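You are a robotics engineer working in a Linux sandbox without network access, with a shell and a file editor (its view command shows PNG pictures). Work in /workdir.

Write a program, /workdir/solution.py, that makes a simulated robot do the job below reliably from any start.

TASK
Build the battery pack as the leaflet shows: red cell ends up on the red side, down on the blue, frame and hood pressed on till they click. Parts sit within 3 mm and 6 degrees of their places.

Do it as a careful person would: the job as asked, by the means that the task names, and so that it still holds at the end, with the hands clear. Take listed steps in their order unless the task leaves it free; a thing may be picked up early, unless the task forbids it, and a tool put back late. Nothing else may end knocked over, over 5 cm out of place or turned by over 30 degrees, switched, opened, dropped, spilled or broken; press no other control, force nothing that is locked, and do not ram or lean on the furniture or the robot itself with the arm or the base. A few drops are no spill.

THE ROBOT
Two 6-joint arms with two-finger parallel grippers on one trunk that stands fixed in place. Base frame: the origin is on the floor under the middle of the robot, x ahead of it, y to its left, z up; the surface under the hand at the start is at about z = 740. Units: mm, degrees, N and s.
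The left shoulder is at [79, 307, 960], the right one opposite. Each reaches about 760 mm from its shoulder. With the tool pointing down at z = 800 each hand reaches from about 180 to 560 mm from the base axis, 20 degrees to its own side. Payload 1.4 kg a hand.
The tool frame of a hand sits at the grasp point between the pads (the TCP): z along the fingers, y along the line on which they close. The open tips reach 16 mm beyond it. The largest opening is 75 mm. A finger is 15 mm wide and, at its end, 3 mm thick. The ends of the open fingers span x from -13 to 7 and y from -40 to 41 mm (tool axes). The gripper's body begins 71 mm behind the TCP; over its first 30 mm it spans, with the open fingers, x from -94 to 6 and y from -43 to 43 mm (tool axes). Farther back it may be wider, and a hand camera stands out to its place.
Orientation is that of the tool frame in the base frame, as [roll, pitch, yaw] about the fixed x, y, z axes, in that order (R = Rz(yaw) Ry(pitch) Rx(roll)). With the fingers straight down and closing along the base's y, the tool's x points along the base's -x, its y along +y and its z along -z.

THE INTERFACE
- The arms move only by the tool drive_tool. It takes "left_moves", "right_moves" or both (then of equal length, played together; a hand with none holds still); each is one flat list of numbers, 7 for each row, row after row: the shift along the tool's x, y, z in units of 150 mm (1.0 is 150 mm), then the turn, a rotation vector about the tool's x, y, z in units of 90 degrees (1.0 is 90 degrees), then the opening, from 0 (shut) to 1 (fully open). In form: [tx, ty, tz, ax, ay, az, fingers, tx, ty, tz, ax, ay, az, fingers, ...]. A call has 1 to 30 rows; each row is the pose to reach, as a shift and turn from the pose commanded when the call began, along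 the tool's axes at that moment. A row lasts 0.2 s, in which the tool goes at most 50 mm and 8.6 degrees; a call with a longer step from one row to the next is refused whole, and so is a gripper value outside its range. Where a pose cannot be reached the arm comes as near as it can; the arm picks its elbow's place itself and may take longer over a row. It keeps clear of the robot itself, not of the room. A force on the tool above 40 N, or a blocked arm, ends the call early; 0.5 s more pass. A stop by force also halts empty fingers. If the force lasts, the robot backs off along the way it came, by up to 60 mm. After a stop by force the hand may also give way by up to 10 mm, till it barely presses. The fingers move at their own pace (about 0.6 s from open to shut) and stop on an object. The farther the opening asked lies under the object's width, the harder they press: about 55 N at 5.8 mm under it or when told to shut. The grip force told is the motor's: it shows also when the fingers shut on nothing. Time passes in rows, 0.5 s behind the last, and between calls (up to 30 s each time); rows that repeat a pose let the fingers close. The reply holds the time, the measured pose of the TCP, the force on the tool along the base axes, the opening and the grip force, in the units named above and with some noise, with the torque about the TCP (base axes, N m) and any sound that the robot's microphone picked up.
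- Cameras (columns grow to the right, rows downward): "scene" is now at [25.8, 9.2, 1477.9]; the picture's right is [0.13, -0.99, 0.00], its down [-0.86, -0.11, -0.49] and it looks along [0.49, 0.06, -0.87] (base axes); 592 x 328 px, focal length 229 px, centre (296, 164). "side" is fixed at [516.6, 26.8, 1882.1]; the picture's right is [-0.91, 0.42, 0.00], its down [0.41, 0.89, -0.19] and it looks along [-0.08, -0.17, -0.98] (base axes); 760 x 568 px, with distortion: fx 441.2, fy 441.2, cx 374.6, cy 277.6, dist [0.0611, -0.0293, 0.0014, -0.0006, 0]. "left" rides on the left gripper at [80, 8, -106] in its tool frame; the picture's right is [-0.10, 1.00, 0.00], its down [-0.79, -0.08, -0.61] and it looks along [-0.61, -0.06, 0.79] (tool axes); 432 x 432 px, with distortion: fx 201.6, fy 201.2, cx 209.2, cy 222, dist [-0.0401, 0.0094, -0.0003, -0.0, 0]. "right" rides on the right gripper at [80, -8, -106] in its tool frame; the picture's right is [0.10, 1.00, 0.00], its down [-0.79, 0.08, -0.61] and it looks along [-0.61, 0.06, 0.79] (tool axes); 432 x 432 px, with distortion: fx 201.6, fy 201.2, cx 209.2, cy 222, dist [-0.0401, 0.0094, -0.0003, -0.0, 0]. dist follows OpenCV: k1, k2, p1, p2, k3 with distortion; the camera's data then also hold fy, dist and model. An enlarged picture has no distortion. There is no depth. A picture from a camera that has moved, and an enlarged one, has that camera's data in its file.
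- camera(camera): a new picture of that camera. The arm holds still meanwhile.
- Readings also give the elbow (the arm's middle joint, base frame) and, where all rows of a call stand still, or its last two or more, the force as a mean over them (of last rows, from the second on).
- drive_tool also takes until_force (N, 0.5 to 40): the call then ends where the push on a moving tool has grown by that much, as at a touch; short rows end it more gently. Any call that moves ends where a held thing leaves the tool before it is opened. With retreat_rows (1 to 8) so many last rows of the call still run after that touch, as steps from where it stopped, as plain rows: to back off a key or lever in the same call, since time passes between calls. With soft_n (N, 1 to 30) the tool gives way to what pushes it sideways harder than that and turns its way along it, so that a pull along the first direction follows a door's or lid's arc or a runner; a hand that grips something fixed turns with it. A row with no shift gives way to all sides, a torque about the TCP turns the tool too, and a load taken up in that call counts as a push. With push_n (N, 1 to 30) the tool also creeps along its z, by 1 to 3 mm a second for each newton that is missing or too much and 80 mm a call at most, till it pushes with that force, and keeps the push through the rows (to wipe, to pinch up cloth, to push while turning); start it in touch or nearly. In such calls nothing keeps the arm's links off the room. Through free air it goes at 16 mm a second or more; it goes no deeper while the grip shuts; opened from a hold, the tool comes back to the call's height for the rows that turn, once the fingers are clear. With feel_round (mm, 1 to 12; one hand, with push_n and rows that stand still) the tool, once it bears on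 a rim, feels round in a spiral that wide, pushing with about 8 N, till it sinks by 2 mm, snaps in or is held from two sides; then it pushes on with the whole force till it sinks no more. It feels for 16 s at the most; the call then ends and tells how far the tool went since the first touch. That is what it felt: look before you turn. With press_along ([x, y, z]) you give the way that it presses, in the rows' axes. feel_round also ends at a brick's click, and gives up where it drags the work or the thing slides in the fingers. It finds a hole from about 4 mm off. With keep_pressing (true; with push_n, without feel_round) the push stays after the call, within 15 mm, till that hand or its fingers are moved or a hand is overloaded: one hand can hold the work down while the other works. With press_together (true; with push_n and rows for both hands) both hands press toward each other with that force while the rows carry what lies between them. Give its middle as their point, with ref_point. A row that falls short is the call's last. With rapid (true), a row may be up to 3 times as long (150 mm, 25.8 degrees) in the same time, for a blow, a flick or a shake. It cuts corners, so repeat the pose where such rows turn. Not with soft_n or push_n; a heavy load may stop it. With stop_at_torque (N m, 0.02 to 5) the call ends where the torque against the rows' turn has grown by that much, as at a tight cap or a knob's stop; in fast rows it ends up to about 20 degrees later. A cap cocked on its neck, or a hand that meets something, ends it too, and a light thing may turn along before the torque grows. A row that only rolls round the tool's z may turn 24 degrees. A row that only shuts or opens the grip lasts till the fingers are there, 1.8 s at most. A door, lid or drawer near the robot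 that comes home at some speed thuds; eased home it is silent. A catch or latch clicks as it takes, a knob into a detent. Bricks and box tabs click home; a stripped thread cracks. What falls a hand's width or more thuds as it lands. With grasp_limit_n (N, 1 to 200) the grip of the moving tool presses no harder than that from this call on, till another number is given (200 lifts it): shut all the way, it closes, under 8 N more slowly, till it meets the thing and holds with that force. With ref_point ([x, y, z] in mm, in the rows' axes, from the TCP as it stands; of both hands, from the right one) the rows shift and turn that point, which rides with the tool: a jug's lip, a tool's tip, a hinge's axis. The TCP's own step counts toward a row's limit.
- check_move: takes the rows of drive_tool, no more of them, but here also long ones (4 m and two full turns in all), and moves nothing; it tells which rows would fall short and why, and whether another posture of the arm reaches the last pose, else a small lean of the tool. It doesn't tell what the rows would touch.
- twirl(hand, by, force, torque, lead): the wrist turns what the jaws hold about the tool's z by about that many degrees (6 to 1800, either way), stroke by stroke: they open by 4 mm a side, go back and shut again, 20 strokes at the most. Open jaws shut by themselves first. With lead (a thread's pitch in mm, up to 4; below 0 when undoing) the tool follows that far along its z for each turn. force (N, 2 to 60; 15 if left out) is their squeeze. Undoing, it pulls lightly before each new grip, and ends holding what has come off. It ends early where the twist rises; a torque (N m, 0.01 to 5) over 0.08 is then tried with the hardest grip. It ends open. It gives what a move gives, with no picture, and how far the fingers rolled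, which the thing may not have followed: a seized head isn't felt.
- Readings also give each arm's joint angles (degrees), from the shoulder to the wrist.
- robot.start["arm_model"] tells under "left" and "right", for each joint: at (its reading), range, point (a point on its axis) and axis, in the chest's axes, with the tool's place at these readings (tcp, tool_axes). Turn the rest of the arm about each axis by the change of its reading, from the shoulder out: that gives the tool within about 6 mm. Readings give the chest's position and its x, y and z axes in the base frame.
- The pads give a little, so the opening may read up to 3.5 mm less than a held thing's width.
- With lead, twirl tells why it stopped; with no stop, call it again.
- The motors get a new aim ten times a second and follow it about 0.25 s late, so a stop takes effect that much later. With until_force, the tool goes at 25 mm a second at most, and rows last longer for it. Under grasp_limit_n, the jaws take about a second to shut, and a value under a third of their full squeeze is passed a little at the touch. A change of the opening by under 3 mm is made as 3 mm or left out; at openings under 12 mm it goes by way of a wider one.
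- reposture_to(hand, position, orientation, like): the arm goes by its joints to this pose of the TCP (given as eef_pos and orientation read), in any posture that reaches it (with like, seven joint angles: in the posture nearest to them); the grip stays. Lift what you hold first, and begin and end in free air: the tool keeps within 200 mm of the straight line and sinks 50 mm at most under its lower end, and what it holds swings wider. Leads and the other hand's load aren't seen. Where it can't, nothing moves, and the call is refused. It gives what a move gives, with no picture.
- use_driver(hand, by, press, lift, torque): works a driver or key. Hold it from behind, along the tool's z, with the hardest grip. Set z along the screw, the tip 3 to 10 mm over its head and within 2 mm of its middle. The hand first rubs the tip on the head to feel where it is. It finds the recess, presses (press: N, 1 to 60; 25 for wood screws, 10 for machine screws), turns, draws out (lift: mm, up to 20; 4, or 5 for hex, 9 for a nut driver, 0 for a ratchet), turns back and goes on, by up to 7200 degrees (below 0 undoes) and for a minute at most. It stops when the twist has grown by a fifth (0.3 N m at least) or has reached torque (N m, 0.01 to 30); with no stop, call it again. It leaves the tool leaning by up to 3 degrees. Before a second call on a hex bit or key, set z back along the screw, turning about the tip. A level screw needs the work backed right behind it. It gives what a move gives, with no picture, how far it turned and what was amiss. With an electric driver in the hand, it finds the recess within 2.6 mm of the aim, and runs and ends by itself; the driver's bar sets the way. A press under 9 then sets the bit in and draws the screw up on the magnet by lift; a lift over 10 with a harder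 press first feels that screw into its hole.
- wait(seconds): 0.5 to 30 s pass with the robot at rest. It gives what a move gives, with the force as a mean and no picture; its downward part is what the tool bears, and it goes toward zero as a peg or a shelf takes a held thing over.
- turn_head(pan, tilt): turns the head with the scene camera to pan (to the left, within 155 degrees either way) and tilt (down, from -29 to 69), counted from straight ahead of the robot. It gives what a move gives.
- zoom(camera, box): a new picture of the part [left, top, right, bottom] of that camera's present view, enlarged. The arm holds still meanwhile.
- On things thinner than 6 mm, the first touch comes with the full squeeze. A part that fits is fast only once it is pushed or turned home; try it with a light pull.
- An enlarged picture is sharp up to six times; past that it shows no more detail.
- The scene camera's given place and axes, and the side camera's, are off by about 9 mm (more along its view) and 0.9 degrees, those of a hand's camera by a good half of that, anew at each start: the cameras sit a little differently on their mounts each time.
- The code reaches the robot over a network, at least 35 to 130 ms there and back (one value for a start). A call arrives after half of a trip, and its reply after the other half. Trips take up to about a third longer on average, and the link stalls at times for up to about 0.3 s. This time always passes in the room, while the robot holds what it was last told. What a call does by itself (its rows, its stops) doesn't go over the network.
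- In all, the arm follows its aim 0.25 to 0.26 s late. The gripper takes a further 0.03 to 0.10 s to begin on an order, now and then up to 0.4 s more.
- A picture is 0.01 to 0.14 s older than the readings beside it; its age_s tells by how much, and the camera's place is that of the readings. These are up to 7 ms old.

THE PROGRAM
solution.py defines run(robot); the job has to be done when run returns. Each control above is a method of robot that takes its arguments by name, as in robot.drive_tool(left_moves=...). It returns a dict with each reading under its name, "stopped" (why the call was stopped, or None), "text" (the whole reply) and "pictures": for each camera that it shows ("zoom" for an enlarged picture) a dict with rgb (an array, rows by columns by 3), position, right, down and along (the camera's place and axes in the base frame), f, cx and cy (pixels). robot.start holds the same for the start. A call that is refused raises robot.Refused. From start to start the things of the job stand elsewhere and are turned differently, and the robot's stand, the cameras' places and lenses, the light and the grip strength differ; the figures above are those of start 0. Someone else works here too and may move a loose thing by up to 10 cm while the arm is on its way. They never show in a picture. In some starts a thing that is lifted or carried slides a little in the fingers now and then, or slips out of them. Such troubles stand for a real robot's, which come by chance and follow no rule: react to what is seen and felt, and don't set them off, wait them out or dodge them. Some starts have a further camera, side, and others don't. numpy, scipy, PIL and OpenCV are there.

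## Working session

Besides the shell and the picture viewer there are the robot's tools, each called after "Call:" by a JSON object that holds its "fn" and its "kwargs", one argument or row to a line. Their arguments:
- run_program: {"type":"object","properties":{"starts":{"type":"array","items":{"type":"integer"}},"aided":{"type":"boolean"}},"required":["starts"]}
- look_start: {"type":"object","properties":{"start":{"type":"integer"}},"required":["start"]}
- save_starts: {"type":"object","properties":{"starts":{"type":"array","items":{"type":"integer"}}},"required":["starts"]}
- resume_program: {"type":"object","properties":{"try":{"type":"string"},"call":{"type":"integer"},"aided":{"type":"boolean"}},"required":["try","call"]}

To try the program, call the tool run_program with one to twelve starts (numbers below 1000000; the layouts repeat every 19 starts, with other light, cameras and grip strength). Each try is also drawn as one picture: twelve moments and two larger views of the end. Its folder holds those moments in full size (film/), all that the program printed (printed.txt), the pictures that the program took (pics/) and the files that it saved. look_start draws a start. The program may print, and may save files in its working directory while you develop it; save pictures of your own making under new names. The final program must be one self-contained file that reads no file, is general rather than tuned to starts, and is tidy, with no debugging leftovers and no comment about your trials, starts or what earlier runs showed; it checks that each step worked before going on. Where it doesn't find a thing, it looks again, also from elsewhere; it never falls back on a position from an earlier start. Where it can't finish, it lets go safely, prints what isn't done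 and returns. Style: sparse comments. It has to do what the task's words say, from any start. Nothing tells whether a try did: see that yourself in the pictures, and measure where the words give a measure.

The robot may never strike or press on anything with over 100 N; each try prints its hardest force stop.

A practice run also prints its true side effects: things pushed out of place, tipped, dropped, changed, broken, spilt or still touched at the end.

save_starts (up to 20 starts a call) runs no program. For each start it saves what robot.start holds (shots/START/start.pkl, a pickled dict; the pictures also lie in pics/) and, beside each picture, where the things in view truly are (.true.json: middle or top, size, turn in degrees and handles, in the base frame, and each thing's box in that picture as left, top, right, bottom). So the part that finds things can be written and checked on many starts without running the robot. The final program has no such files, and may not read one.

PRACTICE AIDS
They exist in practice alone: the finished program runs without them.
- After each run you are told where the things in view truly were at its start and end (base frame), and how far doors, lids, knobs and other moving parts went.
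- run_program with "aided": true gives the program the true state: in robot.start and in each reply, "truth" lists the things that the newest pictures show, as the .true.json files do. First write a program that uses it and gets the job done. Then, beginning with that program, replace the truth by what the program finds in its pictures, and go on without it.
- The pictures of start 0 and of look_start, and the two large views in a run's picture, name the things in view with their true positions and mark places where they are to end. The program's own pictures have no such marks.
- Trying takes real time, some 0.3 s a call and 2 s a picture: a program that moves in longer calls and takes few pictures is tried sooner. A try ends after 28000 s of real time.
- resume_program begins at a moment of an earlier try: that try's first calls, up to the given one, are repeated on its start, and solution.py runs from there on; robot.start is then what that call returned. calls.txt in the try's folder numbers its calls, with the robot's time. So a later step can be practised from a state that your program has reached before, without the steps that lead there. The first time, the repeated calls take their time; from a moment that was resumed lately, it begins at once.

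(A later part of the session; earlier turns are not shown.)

Call:
{"fn": "run_program", "kwargs": {
  "starts": [190,194,196,197,200,202,204,206,208,209,213,221]
}}

```text
start 190: the program ran to its end; ended at 969 s after 535 calls; force stops 0; side effects: none; picture: runs/064_start190/film.png
truly, at the start (base frame, mm): green pack cell middle [613.0, 86.0, 775.0], turned -39.0 degrees; green pack cell middle [519.0, 355.0, 775.0], turned -179.0 degrees; green pack cell middle [417.0, -35.0, 775.0], turned 68.0 degrees; green pack cell middle [500.0, 143.0, 779.0], turned -95.0 degrees; green pack cell middle [454.0, 197.0, 779.0], turned -95.0 degrees; green pack cell middle [508.0, 242.0, 779.0], turned -95.0 degrees; red bus bar middle [463.0, -233.0, 754.0], turned -24.0 degrees; blue bus bar middle [423.0, -150.0, 754.0], turned -162.0 degrees; green circuit board middle [425.0, -397.0, 749.0], turned 97.0 degrees; white spacer frame middle [318.0, 59.0, 749.0], turned -158.0 degrees; clear pack hood middle [553.0, -473.0, 773.0], turned 1.0 degrees; thing middle [521.0, 565.0, 778.0], turned -90.0 degrees; yellow cell holder middle [479.0, 195.0, 751.0], turned -95.0 degrees; pack base middle [580.0, -40.0, 781.0], turned -90.0 degrees; thing middle [627.0, 565.0, 778.0], turned -90.0 degrees
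truly, at the end (base frame, mm): green pack cell middle [567.0, -66.0, 789.0], turned -49.0 degrees; green pack cell middle [567.0, -40.0, 789.0], turned 146.0 degrees; green pack cell middle [567.0, -14.0, 789.0], turned 58.0 degrees; green pack cell middle [593.0, -41.0, 789.0], turned -123.0 degrees; green pack cell middle [594.0, -66.0, 789.0], turned -123.0 degrees; green pack cell middle [593.0, -14.0, 789.0], turned -115.0 degrees; red bus bar middle [567.0, -40.0, 838.0], turned -90.0 degrees; blue bus bar middle [594.0, -40.0, 838.0], turned -90.0 degrees; green circuit board middle [581.0, -39.0, 842.0], turned -90.0 degrees; white spacer frame middle [580.0, -40.0, 822.0], turned 90.0 degrees; clear pack hood middle [580.0, -40.0, 824.0], turned 91.0 degrees
Setback: the hood is not where it was
The pack is built.

start 194: the program ran to its end; ended at 1106 s after 609 calls; force stops 0; side effects: none; picture: runs/064_start194/film.png
truly, at the start (base frame, mm): green pack cell middle [529.0, 118.0, 775.0], turned -177.0 degrees; green pack cell middle [581.0, 427.0, 775.0], turned 128.0 degrees; green pack cell middle [412.0, 242.0, 775.0], turned 25.0 degrees; green pack cell middle [558.0, 258.0, 779.0], turned -98.0 degrees; green pack cell middle [515.0, 315.0, 779.0], turned -98.0 degrees; green pack cell middle [572.0, 357.0, 779.0], turned -98.0 degrees; red bus bar middle [674.0, -107.0, 754.0], turned 80.0 degrees; blue bus bar middle [335.0, -342.0, 754.0], turned 143.0 degrees; green circuit board middle [502.0, 27.0, 749.0], turned 95.0 degrees; white spacer frame middle [399.0, 108.0, 749.0], turned 55.0 degrees; clear pack hood middle [784.0, -212.0, 773.0], turned -161.0 degrees; pack base middle [630.0, 60.0,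 781.0], turned -90.0 degrees; yellow cell holder middle [540.0, 311.0, 751.0], turned -98.0 degrees
truly, at the end (base frame, mm): green pack cell middle [617.0, 60.0, 789.0], turned -177.0 degrees; green pack cell middle [616.0, 34.0, 789.0], turned 101.0 degrees; green pack cell middle [616.0, 86.0, 789.0], turned 14.0 degrees; green pack cell middle [643.0, 86.0, 789.0], turned -108.0 degrees; green pack cell middle [642.0, 34.0, 789.0], turned -107.0 degrees; green pack cell middle [642.0, 60.0, 789.0], turned -124.0 degrees; red bus bar middle [616.0, 60.0, 838.0], turned -91.0 degrees; blue bus bar middle [643.0, 60.0, 838.0], turned -90.0 degrees; green circuit board middle [630.0, 60.0, 842.0], turned -90.0 degrees; white spacer frame middle [629.0, 60.0, 822.0], turned 90.0 degrees; clear pack hood middle [629.0, 60.0, 824.0], turned 90.0 degrees
Setback: the left arm was stopped
The pack is built.

start 196: the program ran to its end; ended at 938 s after 522 calls; force stops 0; side effects: none; picture: runs/064_start196/film.png
truly, at the start (base frame, mm): green pack cell middle [573.0, 174.0, 775.0], turned 70.0 degrees; green pack cell middle [441.0, 166.0, 775.0], turned 174.0 degrees; green pack cell middle [390.0, 401.0, 775.0], turned -165.0 degrees; green pack cell middle [544.0, 307.0, 779.0], turned -102.0 degrees; green pack cell middle [506.0, 366.0, 779.0], turned -102.0 degrees; green pack cell middle [565.0, 404.0, 779.0], turned -102.0 degrees; red bus bar middle [464.0, 36.0, 754.0], turned -171.0 degrees; blue bus bar middle [348.0, -388.0, 754.0], turned -91.0 degrees; green circuit board middle [630.0, -274.0, 749.0], turned -55.0 degrees; white spacer frame middle [507.0, -224.0, 749.0], turned 141.0 degrees; clear pack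 hood middle [759.0, -329.0, 773.0], turned 21.0 degrees; thing middle [569.0, -545.0, 779.0], turned -90.0 degrees; yellow cell holder middle [530.0, 361.0, 751.0], turned -102.0 degrees
truly, at the end (base frame, mm): green pack cell middle [617.0, 61.0, 789.0], turned 72.0 degrees; green pack cell middle [617.0, 34.0, 789.0], turned 167.0 degrees; green pack cell middle [617.0, 86.0, 789.0], turned 157.0 degrees; green pack cell middle [643.0, 86.0, 789.0], turned -124.0 degrees; green pack cell middle [643.0, 34.0, 789.0], turned -124.0 degrees; green pack cell middle [643.0, 60.0, 789.0], turned -147.0 degrees; red bus bar middle [617.0, 60.0, 838.0], turned -89.0 degrees; blue bus bar middle [642.0, 60.0, 838.0], turned -90.0 degrees; green circuit board middle [629.0, 61.0, 842.0], turned -90.0 degrees; white spacer frame middle [630.0, 60.0, 822.0], turned 90.0 degrees; clear pack hood middle [630.0, 60.0, 824.0], turned 89.0 degrees
The pack is built.

start 197: the program ran to its end; ended at 920 s after 488 calls; force stops 0; side effects: none; picture: runs/064_start197/film.png
truly, at the start (base frame, mm): green pack cell middle [486.0, 36.0, 775.0], turned 20.0 degrees; green pack cell middle [431.0, 24.0, 775.0], turned 10.0 degrees; green pack cell middle [564.0, 316.0, 775.0], turned 80.0 degrees; green pack cell middle [623.0, 168.0, 779.0], turned -58.0 degrees; green pack cell middle [554.0, 183.0, 779.0], turned -58.0 degrees; green pack cell middle [570.0, 252.0, 779.0], turned -58.0 degrees; red bus bar middle [519.0, -330.0, 754.0], turned 56.0 degrees; blue bus bar middle [433.0, -454.0, 754.0], turned 179.0 degrees; green circuit board middle [471.0, -101.0, 749.0], turned -126.0 degrees; white spacer frame middle [572.0,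 -203.0, 749.0], turned -5.0 degrees; clear pack hood middle [777.0, -327.0, 773.0], turned 22.0 degrees; pack base middle [630.0, -40.0, 781.0], turned -90.0 degrees; thing middle [571.0, 565.0, 778.0], turned -90.0 degrees
truly, at the end (base frame, mm): green pack cell middle [616.0, -14.0, 789.0], turned 11.0 degrees; green pack cell middle [616.0, -67.0, 789.0], turned -9.0 degrees; green pack cell middle [616.0, -41.0, 789.0], turned 52.0 degrees; green pack cell middle [642.0, -67.0, 789.0], turned -68.0 degrees; green pack cell middle [642.0, -15.0, 789.0], turned -79.0 degrees; green pack cell middle [642.0, -40.0, 789.0], turned -98.0 degrees; red bus bar middle [617.0, -40.0, 838.0], turned -90.0 degrees; blue bus bar middle [642.0, -40.0, 838.0], turned -89.0 degrees; green circuit board middle [631.0, -41.0, 842.0], turned -90.0 degrees; white spacer frame middle [629.0, -41.0, 822.0], turned 90.0 degrees; clear pack hood middle [629.0, -41.0, 824.0], turned 90.0 degrees
The pack is built.

start 200: the program ran to its end; ended at 1293 s after 731 calls; force stops 0; side effects: none; picture: runs/064_start200/film.png
truly, at the start (base frame, mm): green pack cell middle [582.0, 251.0, 775.0], turned -121.0 degrees; green pack cell middle [750.0, 132.0, 775.0], turned -93.0 degrees; green pack cell middle [451.0, 7.0, 775.0], turned 155.0 degrees; green pack cell middle [506.0, 183.0, 779.0], turned -64.0 degrees; green pack cell middle [439.0, 206.0, 779.0], turned -64.0 degrees; green pack cell middle [462.0, 273.0, 779.0], turned -64.0 degrees; red bus bar middle [556.0, -474.0, 754.0], turned -166.0 degrees; blue bus bar middle [500.0, -395.0, 754.0], turned -14.0 degrees; green circuit board middle [559.0, -295.0, 749.0], turned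 -23.0 degrees; white spacer frame middle [511.0, -170.0, 749.0], turned -5.0 degrees; clear pack hood middle [710.0, -235.0, 773.0], turned -21.0 degrees; yellow cell holder middle [462.0, 217.0, 751.0], turned -64.0 degrees; thing middle [621.0, 565.0, 778.0], turned -90.0 degrees
truly, at the end (base frame, mm): green pack cell middle [667.0, -66.0, 789.0], turned -110.0 degrees; green pack cell middle [667.0, -14.0, 789.0], turned -112.0 degrees; green pack cell middle [667.0, -40.0, 789.0], turned 136.0 degrees; green pack cell middle [693.0, -67.0, 789.0], turned -105.0 degrees; green pack cell middle [693.0, -41.0, 789.0], turned -98.0 degrees; green pack cell middle [693.0, -14.0, 789.0], turned -95.0 degrees; red bus bar middle [666.0, -40.0, 838.0], turned -91.0 degrees; blue bus bar middle [693.0, -41.0, 838.0], turned -91.0 degrees; green circuit board middle [680.0, -40.0, 842.0], turned -90.0 degrees; white spacer frame middle [680.0, -40.0, 822.0], turned 89.0 degrees; clear pack hood middle [680.0, -40.0, 824.0], turned 90.0 degrees
Setback: the red bus bar is not where it was
Setback: the hood is not where it was
Setback: the hood does not sit in the fingers
Setback: the hood does not sit in the fingers
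The pack is built.

start 202: the program ran to its end; ended at 1038 s after 533 calls; force stops 0; side effects: none; picture: runs/064_start202/film.png
truly, at the start (base frame, mm): green pack cell middle [563.0, 60.0, 775.0], turned 19.0 degrees; green pack cell middle [483.0, -40.0, 775.0], turned 91.0 degrees; green pack cell middle [500.0, 65.0, 775.0], turned 178.0 degrees; green pack cell middle [484.0, 221.0, 779.0], turned -105.0 degrees; green pack cell middle [449.0, 282.0, 779.0], turned -105.0 degrees; green pack cell middle [510.0, 317.0, 779.0], turned -105.0 degrees; red bus bar middle [419.0, -493.0, 754.0], turned 51.0 degrees; blue bus bar middle [369.0, -95.0, 754.0], turned -14.0 degrees; green circuit board middle [398.0, -294.0, 749.0], turned 60.0 degrees; white spacer frame middle [552.0, -215.0, 749.0], turned 150.0 degrees; clear pack hood middle [642.0, -390.0, 773.0], turned 73.0 degrees; yellow cell holder middle [473.0, 275.0, 751.0], turned -105.0 degrees; thing middle [521.0, 565.0, 778.0], turned -90.0 degrees; pack base middle [580.0, -40.0, 781.0], turned -90.0 degrees; thing middle [627.0, 565.0, 778.0], turned -90.0 degrees
truly, at the end (base frame, mm): green pack cell middle [567.0, -39.0, 789.0], turned 9.0 degrees; green pack cell middle [567.0, -66.0, 789.0], turned 80.0 degrees; green pack cell middle [567.0, -14.0, 789.0], turned 178.0 degrees; green pack cell middle [593.0, -66.0, 789.0], turned -146.0 degrees; green pack cell middle [593.0, -13.0, 789.0], turned -136.0 degrees; green pack cell middle [593.0, -40.0, 789.0], turned -146.0 degrees; red bus bar middle [567.0, -40.0, 838.0], turned -91.0 degrees; blue bus bar middle [593.0, -39.0, 838.0], turned -90.0 degrees; green circuit board middle [581.0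, -39.0, 842.0], turned -90.0 degrees; white spacer frame middle [580.0, -40.0, 822.0], turned 89.0 degrees; clear pack hood middle [580.0, -40.0, 824.0], turned 89.0 degrees
The pack is built.

start 204: the program ran to its end; ended at 981 s after 521 calls; force stops 0; side effects: none; picture: runs/064_start204/film.png
truly, at the start (base frame, mm): green pack cell middle [528.0, 654.0, 775.0], turned -154.0 degrees; green pack cell middle [516.0, 372.0, 775.0], turned 18.0 degrees; green pack cell middle [406.0, 261.0, 775.0], turned -151.0 degrees; green pack cell middle [428.0, 398.0, 779.0], turned -87.0 degrees; green pack cell middle [376.0, 446.0, 779.0], turned -87.0 degrees; green pack cell middle [423.0, 498.0, 779.0], turned -87.0 degrees; red bus bar middle [458.0, -92.0, 754.0], turned 68.0 degrees; blue bus bar middle [402.0, 161.0, 754.0], turned 95.0 degrees; green circuit board middle [499.0, 69.0, 749.0], turned -23.0 degrees; white spacer frame middle [538.0, -87.0, 749.0], turned -97.0 degrees; clear pack hood middle [739.0, -105.0, 773.0], turned -34.0 degrees; yellow cell holder middle [401.0, 447.0, 751.0], turned -87.0 degrees; thing middle [569.0, -345.0, 779.0], turned -90.0 degrees; thing middle [677.0, -345.0, 779.0], turned -90.0 degrees
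truly, at the end (base frame, mm): green pack cell middle [617.0, 286.0, 789.0], turned 167.0 degrees; green pack cell middle [617.0, 259.0, 789.0], turned 9.0 degrees; green pack cell middle [617.0, 233.0, 789.0], turned -151.0 degrees; green pack cell middle [643.0, 233.0, 789.0], turned -117.0 degrees; green pack cell middle [644.0, 285.0, 789.0], turned -107.0 degrees; green pack cell middle [643.0, 259.0, 789.0], turned -118.0 degrees; red bus bar middle [618.0, 260.0, 838.0], turned -90.0 degrees; blue bus bar middle [643.0, 259.0, 838.0], turned -89.0 degrees; green circuit board middle [631.0, 259.0, 842.0], turned -90.0 degrees; white spacer frame middle [630.0, 259.0, 822.0], turned -90.0 degrees; clear pack hood middle [630.0, 259.0, 824.0], turned 91.0 degrees
The pack is built.

start 206: the program ran to its end; ended at 960 s after 520 calls; force stops 0; side effects: none; picture: runs/064_start206/film.png
truly, at the start (base frame, mm): green pack cell middle [399.0, 304.0, 775.0], turned -75.0 degrees; green pack cell middle [427.0, 19.0, 775.0], turned 3.0 degrees; green pack cell middle [450.0, -63.0, 775.0], turned -168.0 degrees; green pack cell middle [618.0, 187.0, 779.0], turned -67.0 degrees; green pack cell middle [552.0, 213.0, 779.0], turned -67.0 degrees; green pack cell middle [578.0, 279.0, 779.0], turned -67.0 degrees; red bus bar middle [437.0, -468.0, 754.0], turned 68.0 degrees; blue bus bar middle [398.0, -294.0, 754.0], turned 86.0 degrees; green circuit board middle [314.0, -45.0, 749.0], turned 83.0 degrees; white spacer frame middle [534.0, -278.0, 749.0], turned -86.0 degrees; clear pack hood middle [663.0, -275.0, 773.0], turned 9.0 degrees; thing middle [521.0, 565.0, 778.0], turned -90.0 degrees; pack base middle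 [580.0, -40.0, 781.0], turned -90.0 degrees; thing middle [627.0, 565.0, 778.0], turned -90.0 degrees; yellow cell holder middle [575.0, 223.0, 751.0], turned -67.0 degrees
truly, at the end (base frame, mm): green pack cell middle [567.0, -40.0, 789.0], turned -103.0 degrees; green pack cell middle [567.0, -66.0, 789.0], turned -16.0 degrees; green pack cell middle [567.0, -14.0, 789.0], turned -168.0 degrees; green pack cell middle [593.0, -65.0, 789.0], turned -102.0 degrees; green pack cell middle [593.0, -39.0, 789.0], turned -79.0 degrees; green pack cell middle [593.0, -14.0, 789.0], turned -103.0 degrees; red bus bar middle [567.0, -40.0, 838.0], turned -90.0 degrees; blue bus bar middle [593.0, -40.0, 838.0], turned -90.0 degrees; green circuit board middle [580.0, -41.0, 842.0], turned -90.0 degrees; white spacer frame middle [580.0, -40.0, 822.0], turned -90.0 degrees; clear pack hood middle [580.0, -40.0, 824.0], turned 89.0 degrees
The pack is built.

start 208: the program ran to its end; ended at 1157 s after 658 calls; force stops 0; side effects: none; picture: runs/064_start208/film.png
truly, at the start (base frame, mm): green pack cell middle [517.0, 149.0, 775.0], turned 120.0 degrees; green pack cell middle [606.0, 273.0, 775.0], turned -102.0 degrees; green pack cell middle [410.0, 202.0, 775.0], turned -2.0 degrees; green pack cell middle [484.0, 305.0, 779.0], turned -69.0 degrees; green pack cell middle [419.0, 334.0, 779.0], turned -69.0 degrees; green pack cell middle [449.0, 399.0, 779.0], turned -69.0 degrees; red bus bar middle [560.0, -198.0, 754.0], turned -32.0 degrees; blue bus bar middle [467.0, 69.0, 754.0], turned 79.0 degrees; green circuit board middle [375.0, 55.0, 749.0], turned 120.0 degrees; white spacer frame middle [368.0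, -119.0, 749.0], turned -165.0 degrees; clear pack hood middle [668.0, -365.0, 773.0], turned -34.0 degrees; yellow cell holder middle [443.0, 343.0, 751.0], turned -69.0 degrees; thing middle [571.0, 665.0, 778.0], turned -90.0 degrees
truly, at the end (base frame, mm): green pack cell middle [617.0, 34.0, 789.0], turned 90.0 degrees; green pack cell middle [617.0, 60.0, 789.0], turned -122.0 degrees; green pack cell middle [617.0, 86.0, 789.0], turned 10.0 degrees; green pack cell middle [643.0, 60.0, 789.0], turned -81.0 degrees; green pack cell middle [643.0, 86.0, 789.0], turned -89.0 degrees; green pack cell middle [643.0, 34.0, 789.0], turned -89.0 degrees; red bus bar middle [617.0, 60.0, 838.0], turned -90.0 degrees; blue bus bar middle [643.0, 60.0, 838.0], turned -90.0 degrees; green circuit board middle [630.0, 60.0, 842.0], turned -90.0 degrees; white spacer frame middle [630.0, 60.0, 822.0], turned -90.0 degrees; clear pack hood middle [630.0, 60.0, 824.0], turned 90.0 degrees
Setback: the left arm was stopped
Setback: the right arm was stopped
The pack is built.

start 209: the program ran to its end; ended at 990 s after 544 calls; force stops 0; side effects: none; picture: runs/064_start209/film.png
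truly, at the start (base frame, mm): green pack cell middle [613.0, 86.0, 775.0], turned -39.0 degrees; green pack cell middle [519.0, 355.0, 775.0], turned -179.0 degrees; green pack cell middle [417.0, -35.0, 775.0], turned 68.0 degrees; green pack cell middle [500.0, 143.0, 779.0], turned -95.0 degrees; green pack cell middle [454.0, 197.0, 779.0], turned -95.0 degrees; green pack cell middle [508.0, 242.0, 779.0], turned -95.0 degrees; red bus bar middle [463.0, -233.0, 754.0], turned -24.0 degrees; blue bus bar middle [423.0, -150.0, 754.0], turned -162.0 degrees; green circuit board middle [425.0, -397.0, 749.0], turned 97.0 degrees; white spacer frame middle [318.0, 59.0, 749.0], turned -158.0 degrees; clear pack hood middle [553.0, -473.0, 773.0], turned 1.0 degrees; thing middle [521.0, 565.0, 778.0], turned -90.0 degrees; yellow cell holder middle [479.0, 195.0, 751.0], turned -95.0 degrees; pack base middle [580.0, -40.0, 781.0], turned -90.0 degrees; thing middle [627.0, 565.0, 778.0], turned -90.0 degrees
truly, at the end (base frame, mm): green pack cell middle [567.0, -66.0, 789.0], turned -51.0 degrees; green pack cell middle [567.0, -40.0, 789.0], turned 141.0 degrees; green pack cell middle [568.0, -14.0, 789.0], turned 57.0 degrees; green pack cell middle [593.0, -40.0, 789.0], turned -100.0 degrees; green pack cell middle [593.0, -66.0, 789.0], turned -124.0 degrees; green pack cell middle [594.0, -14.0, 789.0], turned -122.0 degrees; red bus bar middle [567.0, -40.0, 838.0], turned -90.0 degrees; blue bus bar middle [593.0, -40.0, 838.0], turned -90.0 degrees; green circuit board middle [579.0, -39.0, 842.0], turned -90.0 degrees; white spacer frame middle [580.0, -40.0, 822.0], turned -90.0 degrees; clear pack hood middle [580.0, -40.0, 824.0], turned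 89.0 degrees
The pack is built.

start 213: the program ran to its end; ended at 1020 s after 564 calls; force stops 0; side effects: none; picture: runs/064_start213/film.png
truly, at the start (base frame, mm): green pack cell middle [529.0, 118.0, 775.0], turned -177.0 degrees; green pack cell middle [580.0, 427.0, 775.0], turned 128.0 degrees; green pack cell middle [412.0, 242.0, 775.0], turned 25.0 degrees; green pack cell middle [558.0, 258.0, 779.0], turned -98.0 degrees; green pack cell middle [515.0, 315.0, 779.0], turned -98.0 degrees; green pack cell middle [572.0, 357.0, 779.0], turned -98.0 degrees; red bus bar middle [674.0, -107.0, 754.0], turned 80.0 degrees; blue bus bar middle [335.0, -341.0, 754.0], turned 143.0 degrees; green circuit board middle [502.0, 27.0, 749.0], turned 95.0 degrees; white spacer frame middle [399.0, 108.0, 749.0], turned 55.0 degrees; clear pack hood middle [784.0, -212.0, 773.0], turned -161.0 degrees; yellow cell holder middle [540.0, 311.0, 751.0], turned -98.0 degrees; thing middle [571.0, 665.0, 778.0], turned -90.0 degrees; pack base middle [630.0, 60.0, 781.0], turned -90.0 degrees
truly, at the end (base frame, mm): green pack cell middle [617.0, 60.0, 789.0], turned -178.0 degrees; green pack cell middle [617.0, 34.0, 789.0], turned 87.0 degrees; green pack cell middle [617.0, 86.0, 789.0], turned 14.0 degrees; green pack cell middle [643.0, 86.0, 789.0], turned -101.0 degrees; green pack cell middle [643.0, 34.0, 789.0], turned -119.0 degrees; green pack cell middle [643.0, 60.0, 789.0], turned -146.0 degrees; red bus bar middle [617.0, 60.0, 838.0], turned -91.0 degrees; blue bus bar middle [643.0, 60.0, 838.0], turned -90.0 degrees; green circuit board middle [630.0, 60.0, 842.0], turned -90.0 degrees; white spacer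 frame middle [630.0, 60.0, 822.0], turned 90.0 degrees; clear pack hood middle [630.0, 60.0, 824.0], turned 90.0 degrees
The pack is built.

start 221: the program ran to its end; ended at 1013 s after 569 calls; force stops 0; side effects: none; picture: runs/064_start221/film.png
truly, at the start (base frame, mm): green pack cell middle [563.0, 60.0, 775.0], turned 19.0 degrees; green pack cell middle [483.0, -40.0, 775.0], turned 91.0 degrees; green pack cell middle [500.0, 65.0, 775.0], turned 178.0 degrees; green pack cell middle [484.0, 221.0, 779.0], turned -105.0 degrees; green pack cell middle [449.0, 282.0, 779.0], turned -105.0 degrees; green pack cell middle [510.0, 317.0, 779.0], turned -105.0 degrees; red bus bar middle [419.0, -493.0, 754.0], turned 51.0 degrees; blue bus bar middle [369.0, -95.0, 754.0], turned -14.0 degrees; green circuit board middle [398.0, -294.0, 749.0], turned 60.0 degrees; white spacer frame middle [552.0, -215.0, 749.0], turned 150.0 degrees; clear pack hood middle [642.0, -390.0, 773.0], turned 73.0 degrees; yellow cell holder middle [473.0, 275.0, 751.0], turned -105.0 degrees; thing middle [521.0, 565.0, 778.0], turned -90.0 degrees; pack base middle [580.0, -40.0, 781.0], turned -90.0 degrees; thing middle [627.0, 565.0, 778.0], turned -90.0 degrees
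truly, at the end (base frame, mm): green pack cell middle [567.0, -40.0, 789.0], turned 9.0 degrees; green pack cell middle [567.0, -66.0, 789.0], turned 80.0 degrees; green pack cell middle [568.0, -14.0, 789.0], turned 178.0 degrees; green pack cell middle [593.0, -66.0, 789.0], turned -146.0 degrees; green pack cell middle [593.0, -14.0, 789.0], turned -135.0 degrees; green pack cell middle [593.0, -40.0, 789.0], turned -146.0 degrees; red bus bar middle [567.0, -40.0, 838.0], turned -91.0 degrees; blue bus bar middle [594.0, -40.0, 838.0], turned -90.0 degrees; green circuit board middle [581.0, -39.0, 842.0], turned -90.0 degrees; white spacer frame middle [580.0, -40.0, 822.0], turned 90.0 degrees; clear pack hood middle [580.0, -40.0, 824.0], turned 89.0 degrees
The pack is built.
```

```bash
cd /workdir; mkdir -p old/v064 && cp kin.py vis.py parts.py survey.py plan.py arm.py eyes.py job.py old/v064/; cat lg; for s in 190 200; do echo == $s; ./lg 064_start$s 'TAKE hood' | cut -c1-190 | grep -v "servo\|offset\|chi" | head -90; done
```

```text
#!/bin/bash
# lg RUN [from-pattern] : compact log
f=$(ls -d /workdir/runs/$1* | tail -1)/log.txt
if [ -n "$2" ]; then sed -n "/$2/,\$p" $f; else cat $f; fi | grep -v "${V:-offset\|  chi \|  mv \|LAG}" | sed 's/  */ /g;s/\[ /[/g' | cut -c1-170
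== 190
TAKE hood right tow q [0.36 63. 109.78 -70.51 38.32 -82.37] cost 26.54 [717.5]
 see 248 r hood q 0.79 moved [-4.53 -4.6 -2.08 0.87 0.29 0.09]
 see 249 r hood q 0.76 moved [-0.63 0.43 -1.33 -0.19 0.24 -0.23]
 see 250 r hood q 0.67 moved [0.04 0.08 -0.07 0.1 0.3 0.02]
 see 251 r hood q 0.76 moved [-1.12 -1.64 -0.31 0.02 0.13 -0.92]
 see 252 r hood q 0.65 moved [-0.02 -0.19 1.53 -0.53 -0.07 -0.65]
 see 253 r hood q 0.67 moved [-0.47 -0.26 0.05 -0.24 -0.17 -0.36]
 see 254 r hood q 0.66 moved [-0.24 0.21 0.28 0.22 -0.15 -0.24]
 gripped 2.40 2.50
 distrust left [-0.01 0.01 -0.01 0.01 0.01 0.01 0.1 0.38 0.03] False
 distrust right [0.01 0.88 -1. 0.29 0.13 0.35 -1.2 -0.57 -0.43] False
 truth 1 []
survey [('holder', [484, 196, 752], 0), ('hood', [453, -317, 773], 89)]
 handle 255 [0.52, 0.52]
 see 256 r hood q 0.23 moved [6.5 34.87 17.36 11.07 -0.14 -1. ]
TROUBLE the hood is not where it was [789.8] 
 distrust left [0. 0. 0. 0. 0. 0. 0. 0. 0.] False
 distrust right [0. 0. 0. 0. 0. 0. 0. 0. 0.] False
 truth 2 []
survey [('holder', [484, 196, 752], 0), ('hood', [542, -343, 773], 90)]
 handle 257 [0.669509582125337, 9.95404450834104e-05]
 see 258 r hood q 0.72 moved [3.18 -0.6 -2.7 -0.6 -1.02 0.93]
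TAKE hood right final q [-14.11 64.48 51.99 63.49 0.62 76.06] cost 6.64 [834.0]
 see 259 r hood q 0.70 moved [-0.33 -0.14 4. 0.3 -0.02 0.36]
 see 260 r hood q 0.71 moved [0.73 0.42 0.5 0.03 -1.29 0.26]
 see 261 r hood q 0.71 moved [0.48 -0.55 -1.39 -0.2 -0.58 0.1 ]
 see 262 r hood q 0.71 moved [-0.21 -0.43 -0.17 -0.06 -0.06 0.1 ]
 see 263 r hood q 0.74 moved [-0.66 0.27 -0.55 -0.06 -0.14 0.11]
 see 264 r hood q 0.73 moved [-0.22 -0.2 -0.01 0.04 0.04 -0.02]
 see 265 r hood q 0.72 moved [0.11 0.27 0.42 0.05 -0.12 0.03]
 gripped 43.50 44.00
 see 266 r hood q 0.75 moved [0.57 -0.41 -0.14 0.02 -0.4 0.03]
INSERT hood q [36.13 45.4 108.92 -65.65 36.43 -1.54] [857.8]
WATCH [-123.82 269.27 287.66 1. ] [-15.91 30.54 66.16 56.46 30.06 42.27]
 see 267 l base q 0.75 moved [-0.62 -1.48 -0.13 -0.04 0.09 -0.11]
 see 268 r hood q 0.72 moved [-0.34 -0.16 -0.26 0.04 0.23 -0.44]
 see 269 l base q 0.75 moved [0.3 -0.79 -0.68 0.03 0.04 -0.03]
 see 270 l hood q 0.63 moved [5.92 2.22 -0.23 -0.24 -1.15 -0.79]
 see 271 r hood q 0.70 moved [-0.7 -0.09 0.53 0.15 0.66 0.4 ]
 see 272 l base q 0.75 moved [-0. 0.14 0.05 0.02 0.1 -0. ]
 see 273 l hood q 0.66 moved [0.12 0.12 -0.73 0.06 -0.23 0.04]
 see 274 r hood q 0.73 moved [-0.2 -0.01 0.57 0.15 0.36 0.34]
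 see 275 l base q 0.75 moved [-0.01 0.35 0.34 0.02 0.14 0. ]
 see 276 l hood q 0.73 moved [0.6 0.29 0.65 0.01 -0.35 -0.02]
 see 277 r hood q 0.67 moved [0.11 -0.14 -0.06 -0.16 -0.43 0.39]
 see 278 l base q 0.76 moved [0.02 0.27 0.09 -0.01 -0.06 -0.02]
 see 279 l hood q 0.75 moved [-0.06 0.14 0.31 -0.18 -0.05 0.13]
 see 280 r hood q 0.73 moved [-0.41 0.07 0.59 0.1 0.55 0.39]
 see 281 l base q 0.76 moved [0.07 0.07 -0.04 0.02 -0.06 -0.01]
 see 282 l hood q 0.72 moved [1.08 -0.92 -0.12 -0.19 -0.36 -0.2 ]
 sunk -5.19
 see 283 r hood q 0.70 moved [-0.15 0.12 0.6 0.24 0.42 1.02]
 see 284 l base q 0.76 moved [0.1 0.23 0.12 0.09 -0.31 0.11]
 see 285 l hood q 0.81 moved [0.72 -0.1 -0.38 0.21 -0.12 0.03]
 inserted [-0.4 0.15 -2.04 0.07 0.41 0.28] [-1.1 0.2 -0.7]
 see 286 l base q 0.75 moved [0.17 0.39 0.4 -0.16 -0.37 0.12]
 seated 287 hood 0.76 [-0.26 0.35 1.95 -0.36 -0.47 -0.16]
PRESS hood right [28.36 50.11 63.67 27.71 11.77 14.38] [901.9]
 see 288 r base q 0.82 moved [0.47 2.11 -1.39 0.67 -0.12 0.94]
 see 289 r base q 0.82 moved [0.33 0.24 -0.52 0.32 -0.25 0.26]
 push 2 moved [1.42 -0.14 0.25] clicks 1
 push 18 moved [0.92 -0.35 -0.04] clicks 1
 TEXT 934.00 heard: snap
 push 25 moved [-0.61 1. -1.2 ] clicks 2
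WATCH [-113.88 248.02 271.61 1. ] [-18.28 33.71 65.18 52.83 29. 40.21]
 see 290 l base q 0.74 moved [-0.72 -0.48 0.55 0.24 0.45 -0.03]
 see 291 l base q 0.73 moved [0.11 0.31 1.19 0.14 0.24 -0.08]
 seated 292 hood 0.74 [0.88 -0.66 -0.14 -0.35 -0.45 0.63]
END 0 [969.0] 729.64
== 200
TAKE hood right tow q [1.5 65.46 100.32 -57.68 11.82 93.34] cost 29.40 [846.0]
 see 327 r hood q 0.71 moved [-0.57 -1.48 1.51 1.36 -0.35 -0.09]
 see 328 r hood q 0.65 moved [-1.03 -1.32 -2.61 -0.54 -0.29 0.62]
 see 329 r hood q 0.58 moved [1.39 0.16 1.55 0.65 -0.13 0.37]
 see 330 r hood q 0.58 moved [0.28 -0.08 -0.55 0.03 0.08 0.32]
 see 331 r hood q 0.64 moved [0.44 -0.14 -0.3 0.55 -0.55 -0.14]
 see 332 r hood q 0.72 moved [-1.21 -0.97 -0.27 0.28 -0.35 1.09]
 gripped 13.50 10.60
 distrust left [-0. 0. -0. 0.01 -0. 0. 0.02 -0. 0. ] False
 distrust right [0.02 -0.14 0.01 0.21 -0.32 0.54 0. -0.01 0.2 ] False
 truth 2 []
survey [('holder', [463, 217, 751], 0), ('hood', [524, -255, 773], 89)]
 handle 333 [0.52, 0.0008621838527044544]
 see 334 r hood q 0.52 moved [11.02 10.27 1.88 -1.08 0.17 2.45]
TAKE hood right final q [-2.8 62.77 54.37 61.46 4.3 66.04] cost 5.67 [917.8]
 see 335 r hood q 0.41 moved [-1.28 -17.81 2.42 -0.52 -1. 2.33]
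 see 336 r hood q 0.35 moved [1.92 -16.88 0.46 -0.38 1.05 0.78]
TROUBLE the hood is not where it was [923.5] 
 distrust left [0. 0. -0. 0.01 0.01 0. -0.06 0.13 -0. ] False
 distrust right [-0.01 -0.42 -1.53 2.04 0.5 -0.07 -1. 0.03 1.08] False
 truth 3 []
survey [('holder', [463, 217, 751], 0), ('hood', [525, -256, 773], 89)]
 handle 337 [0.52, 0.0006009918057099351]
 see 338 r hood q 0.51 moved [3.26 -2.26 1.69 -0.88 -0.23 0.3 ]
TAKE hood right final q [-3. 59.35 60.83 58.44 4.28 66.02] cost 10.84 [965.2]
 see 339 r hood q 0.47 moved [1.57 -4.12 1.79 -0.02 1.27 0.21]
 see 340 r hood q 0.46 moved [-1.13 0.05 -0.34 0.02 0.53 0.09]
 see 341 r hood q 0.37 moved [0.18 0.38 -0.32 0.05 -0.35 0.1 ]
 see 342 r hood q 0.41 moved [0.41 0.44 -5.3 -0.12 -1.38 0.41]
 see 343 r hood q 0.41 moved [0.09 0.53 -1.17 -0.12 -0.34 0.17]
 see 344 r hood q 0.40 moved [0.24 0.57 -1.3 -0.05 -0.74 -0. ]
 see 345 r hood q 0.27 moved [2.6 -0.82 0.74 -0.03 -0.34 -0.16]
 see 346 r hood q 0.39 moved [-0.65 1.15 -2.63 -0.28 -0.51 -0.02]
 see 347 r hood q 0.40 moved [-0.57 1.03 -2.76 -0.35 -0.44 0.15]
 gripped 43.20 44.00
 see 348 r hood q 0.36 moved [-1.06 1.84 -2.51 -0.63 -1.1 0.71]
 see 349 r hood q 0.36 moved [-1.03 1.84 -2.51 -0.6 -1.14 0.7 ]
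TROUBLE the hood does not sit in the fingers [989.7] 
 see 350 r hood q 0.45 moved [-0.84 1.41 -2.1 -1.38 -0.87 1.85]
 push 1 moved [0.19 -0.28 0.33] clicks 1
 down [-6.97 -1.06 -0.39 -0.13 0.15 -0.35] 43.20
 distrust left [-0. 0. -0. 0. 0. 0. 0.01 0.07 0. ] False
 distrust right [0.04 -0.51 -0.67 0.97 0.61 0.25 0.14 -0.03 -0.18] False
 truth 4 []
survey [('holder', [463, 217, 751], 0), ('hood', [423, -69, 773], 90)]
 handle 351 [0.52, 0.0001455808588264178]
 see 352 r hood q 0.54 moved [0.48 -0.88 -1.54 -0.67 0.47 -0.66]
TAKE hood right final q [43.55 54.26 72. 55.07 1.56 -61.28] cost 3.97 [1060.3]
 see 353 r hood q 0.53 moved [-1.14 0.6 0.68 -0.08 0.53 0.03]
 see 354 r hood q 0.52 moved [-0.24 0.15 -0.21 0.09 0.28 -0.04]
 see 355 r hood q 0.46 moved [0.05 0.09 -0.13 0.09 0. 0.04]
 see 356 r hood q 0.46 moved [-0.26 -1.07 -1.51 -0.5 0.22 0.94]
 see 357 r hood q 0.49 moved [-0.63 0.52 0.02 0.2 0.5 0.04]
 see 358 r hood q 0.49 moved [-0.92 -0.07 -0.23 0.18 0.43 -0.13]
 gripped 43.60 44.00
 see 359 r hood q 0.40 moved [-0.57 -1.05 -5.26 -0.65 -0.36 0.27]
 see 360 r hood q 0.39 moved [-0.57 -1.06 -5.17 -0.67 -0.27 0.3 ]
TROUBLE the hood does not sit in the fingers [1081.8] 
 see 361 r hood q 0.43 moved [-0.73 -0.67 -0.12 0.42 -0.02 -0.89]
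 push 1 moved [0.02 0.02 -0.15] clicks 1
 down [0.23 0.49 0.03 -0.1 0.27 0.02] 43.60
 distrust left [-0. -0. 0. -0. 0. -0. -0.01 -0.03 -0. ] False
 distrust right [-0.03 0.03 -0.39 0.13 -0.92 -0.05 -0.11 0. 0.21] False
 truth 5 []
survey [('holder', [463, 217, 751], 0), ('hood', [430, -181, 774], 89)]
 handle 362 [0.7151601546170547, 9.114800808097285e-05]
 see 363 r hood q 0.56 moved [2.02 -1.23 1.61 -0.88 0.08 0.52]
TAKE hood right final q [1.87 41.48 97.23 43.37 -6.96 76.86] cost 3.73 [1150.5]
 see 364 r hood q 0.55 moved [4.51 -4. 3.06 0.03 -0.08 -0.2 ]
 see 365 r hood q 0.56 moved [0.21 -0.05 -0.01 0.04 0.17 0.27]
 see 366 r hood q 0.53 moved [0.12 0.17 -0.68 0.08 0.07 -0.42]
 see 367 r hood q 0.50 moved [-0.27 -0.11 -1.33 -0.19 -0.2 0.27]
 see 368 r hood q 0.50 moved [-1.53 0.09 -0.83 0.07 1.18 -0.03]
 gripped 43.60 44.00
 see 369 r hood q 0.49 moved [-1.01 -0.42 0.1 0.4 1.1 0.18]
INSERT hood q [30.05 52.94 82.05 -37.26 30.23 3.01] [1171.7]
WATCH [-183.6 256.55 256.17 1. ] [-15.91 38.07 62.02 42.06 26.66 31.2 ]
 see 370 l base q 0.69 moved [-1.68 -1.07 -2.78 0.08 0.15 0.07]
 see 371 r hood q 0.66 moved [-0.18 0.32 -0.23 0.01 -0.28 -0.01]
 see 372 l base q 0.68 moved [0.05 -0.01 -0.04 -0.03 -0.02 0.08]
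 see 373 l hood q 0.55 moved [-0.06 1.14 -8.02 -0.7 -0.21 0.8 ]
 see 374 r hood q 0.63 moved [-0.6 0.08 0.68 0.01 0.31 -0.55]
 see 375 l base q 0.69 moved [-0.47 0.49 0.38 -0.06 0.01 0.05]
 see 376 l hood q 0.63 moved [0.4 0.13 -1.39 -0.39 -0.65 0.24]
 see 377 r hood q 0.64 moved [-0.65 0. 0.91 -0.02 0.54 -0.4 ]
 see 378 l base q 0.70 moved [-0.4 0.47 0.38 -0.02 0.05 0.03]
 see 379 l hood q 0.61 moved [0.36 0.11 0.51 -0.22 -0.74 0.09]
 see 380 r hood q 0.64 moved [-0.42 0.02 0.9 0. 0.53 -0.46]
 see 381 l base q 0.70 moved [-0.54 0.89 0.42 -0.07 0.13 0.07]
 see 382 l hood q 0.63 moved [0.99 -0.82 0.63 0.18 -0.18 0.07]
```

```bash
cd /workdir && for s in 194 208; do echo == $s; grep -B14 -A3 TROUBLE runs/064_start$s/log.txt | grep -v "LAG\|offset\|chi" | cut -c1-260; done
```

```text
== 194
    mv l dq [ 0.34  4.77  0.63 -4.63  0.3   0.21] err [ 0.    0.07  0.46 -0.5   0.05  0.03] lag [ 0.18  0.58  0.06 -0.18  0.13  0.14]
  see 32 l minus q 0.81 moved [-0.43 -0.16 -0.1   0.39 -0.25 -0.  ]
   servo [ 0.79 -0.42  1.78] 0.06
    mv l dq [-0.09  3.7   0.71 -4.43 -0.12 -0.08] err [-0.06  0.05 -0.05  0.03  0.08  0.04] lag [-0.15  0.58  0.43 -0.56 -0.34 -0.2 ]
  see 33 l minus q 0.84 moved [-0.43 -0.83 -0.39  0.44  0.57  0.  ]
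   servo [ 0.02 -0.58 -0.17] 0.16
  gripped 19.40 21
  TEXT 155.40 stopped in row 12 (left hand): the held thing left the tool; the commanded pose is now the measured one
TROUBLE the left arm was stopped [155.4] 
    mv l dq [ 0.   -4.29 -2.54  6.83  0.    0.  ] err [-0.05  0.03 -0.02  0.29  0.03  0.04] lag [ 0.02 -0.83 -0.27  0.07  0.02  0.  ]
    mv l dq [ 83.21 -26.98 -41.91  86.57  -1.59  -1.15] err [ 0.14 -0.51 -0.01  0.27 -0.32 -0.08] lag [ 0.04 -0.3  -0.28  0.1   0.01 -0.1 ]
== 208
    mv l dq [ 0.   -0.39  0.05 -0.   -0.17  0.16] err [ 0.17  0.17  0.12 -0.04  0.22 -0.12] lag [-0.2  -0.78  0.06  0.18 -0.36  0.25]
  see 137 l plus q 0.80 moved [-0.41  1.32  0.29  0.39  0.64  0.  ]
   servo [1.47 0.34 1.67] 0.32
  gripped 19.80 21
    mv l dq [ 0.   -8.57 -4.07 12.64  0.    0.  ] err [ 0.12 -0.05 -0.05  0.03  0.19  0.08] lag [-0.09 -0.61 -0.63  0.51 -0.05  0.14]
  see 138 l plus q 0.80 moved [-1.24 -0.26  0.45  0.39  0.79 -0.  ]
INSERT plus q [-21.53  48.95  70.82  19.8   -1.47  -1.69] [379.7]
  TEXT 381.10 stopped in row 4 (left hand): the held thing left the tool; the commanded pose is now the measured one
TROUBLE the left arm was stopped [381.1] 
    mv l dq [ 0.   -3.85 -3.81  7.66  0.    0.  ] err [-0.06 -0.07 -0.32  0.69 -0.07 -0.01] lag [ 0.01 -0.59 -0.36 -0.15  0.04 -0.02]
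    mv l dq [100.19 -12.23 -49.03  66.59  -2.6   -3.8 ] err [ 0.03 -0.2  -0.16 -0.09 -0.12 -0.15] lag [ 0.17 -0.46 -0.52  0.63 -0.17 -0.04]
--
    mv r dq [ 0.   -0.43  0.74  0.    0.11  0.41] err [-0.02 -0.24  0.91 -0.39  0.08 -0.12] lag [ 0.14 -0.62 -0.59  0.43  0.14  0.31]
  see 312 r hood q 0.64 moved [-0.14 -0.39  0.76  0.07 -0.11 -0.15]
   servo [ 2.53 -0.83  2.01] 0.64
    mv r dq [ 0.    0.   -0.46  0.    0.12  0.02] err [ 0.14 -0.02 -0.25 -0.2   0.2  -0.03] lag [ 0.   -0.59 -0.17  0.25 -0.    0.24]
  see 313 r hood q 0.64 moved [ 0.37  0.04 -0.52 -0.12 -0.25 -0.28]
   servo [-2.35  0.51 -0.87] 0.87
  gripped 43.40 44.00
  TEXT 973.50 stopped in row 14 (right hand): the held thing left the tool; the commanded pose is now the measured one
TROUBLE the right arm was stopped [973.5] 
    mv r dq [-0.7   1.17 -2.23  1.02 -0.03 -0.7 ] err [ 0.01 -0.46  0.99 -0.55  0.09  0.1 ] lag [-0.26  1.16 -1.33  0.97 -0.15 -0.4 ]
    mv r dq [ 0.   -0.76 -5.39  6.15 -0.   -0.  ] err [-0.09  0.36  0.2   0.25 -0.05 -0.05] lag [-0.16 -1.14 -0.54  0.17 -0.1  -0.24]
```

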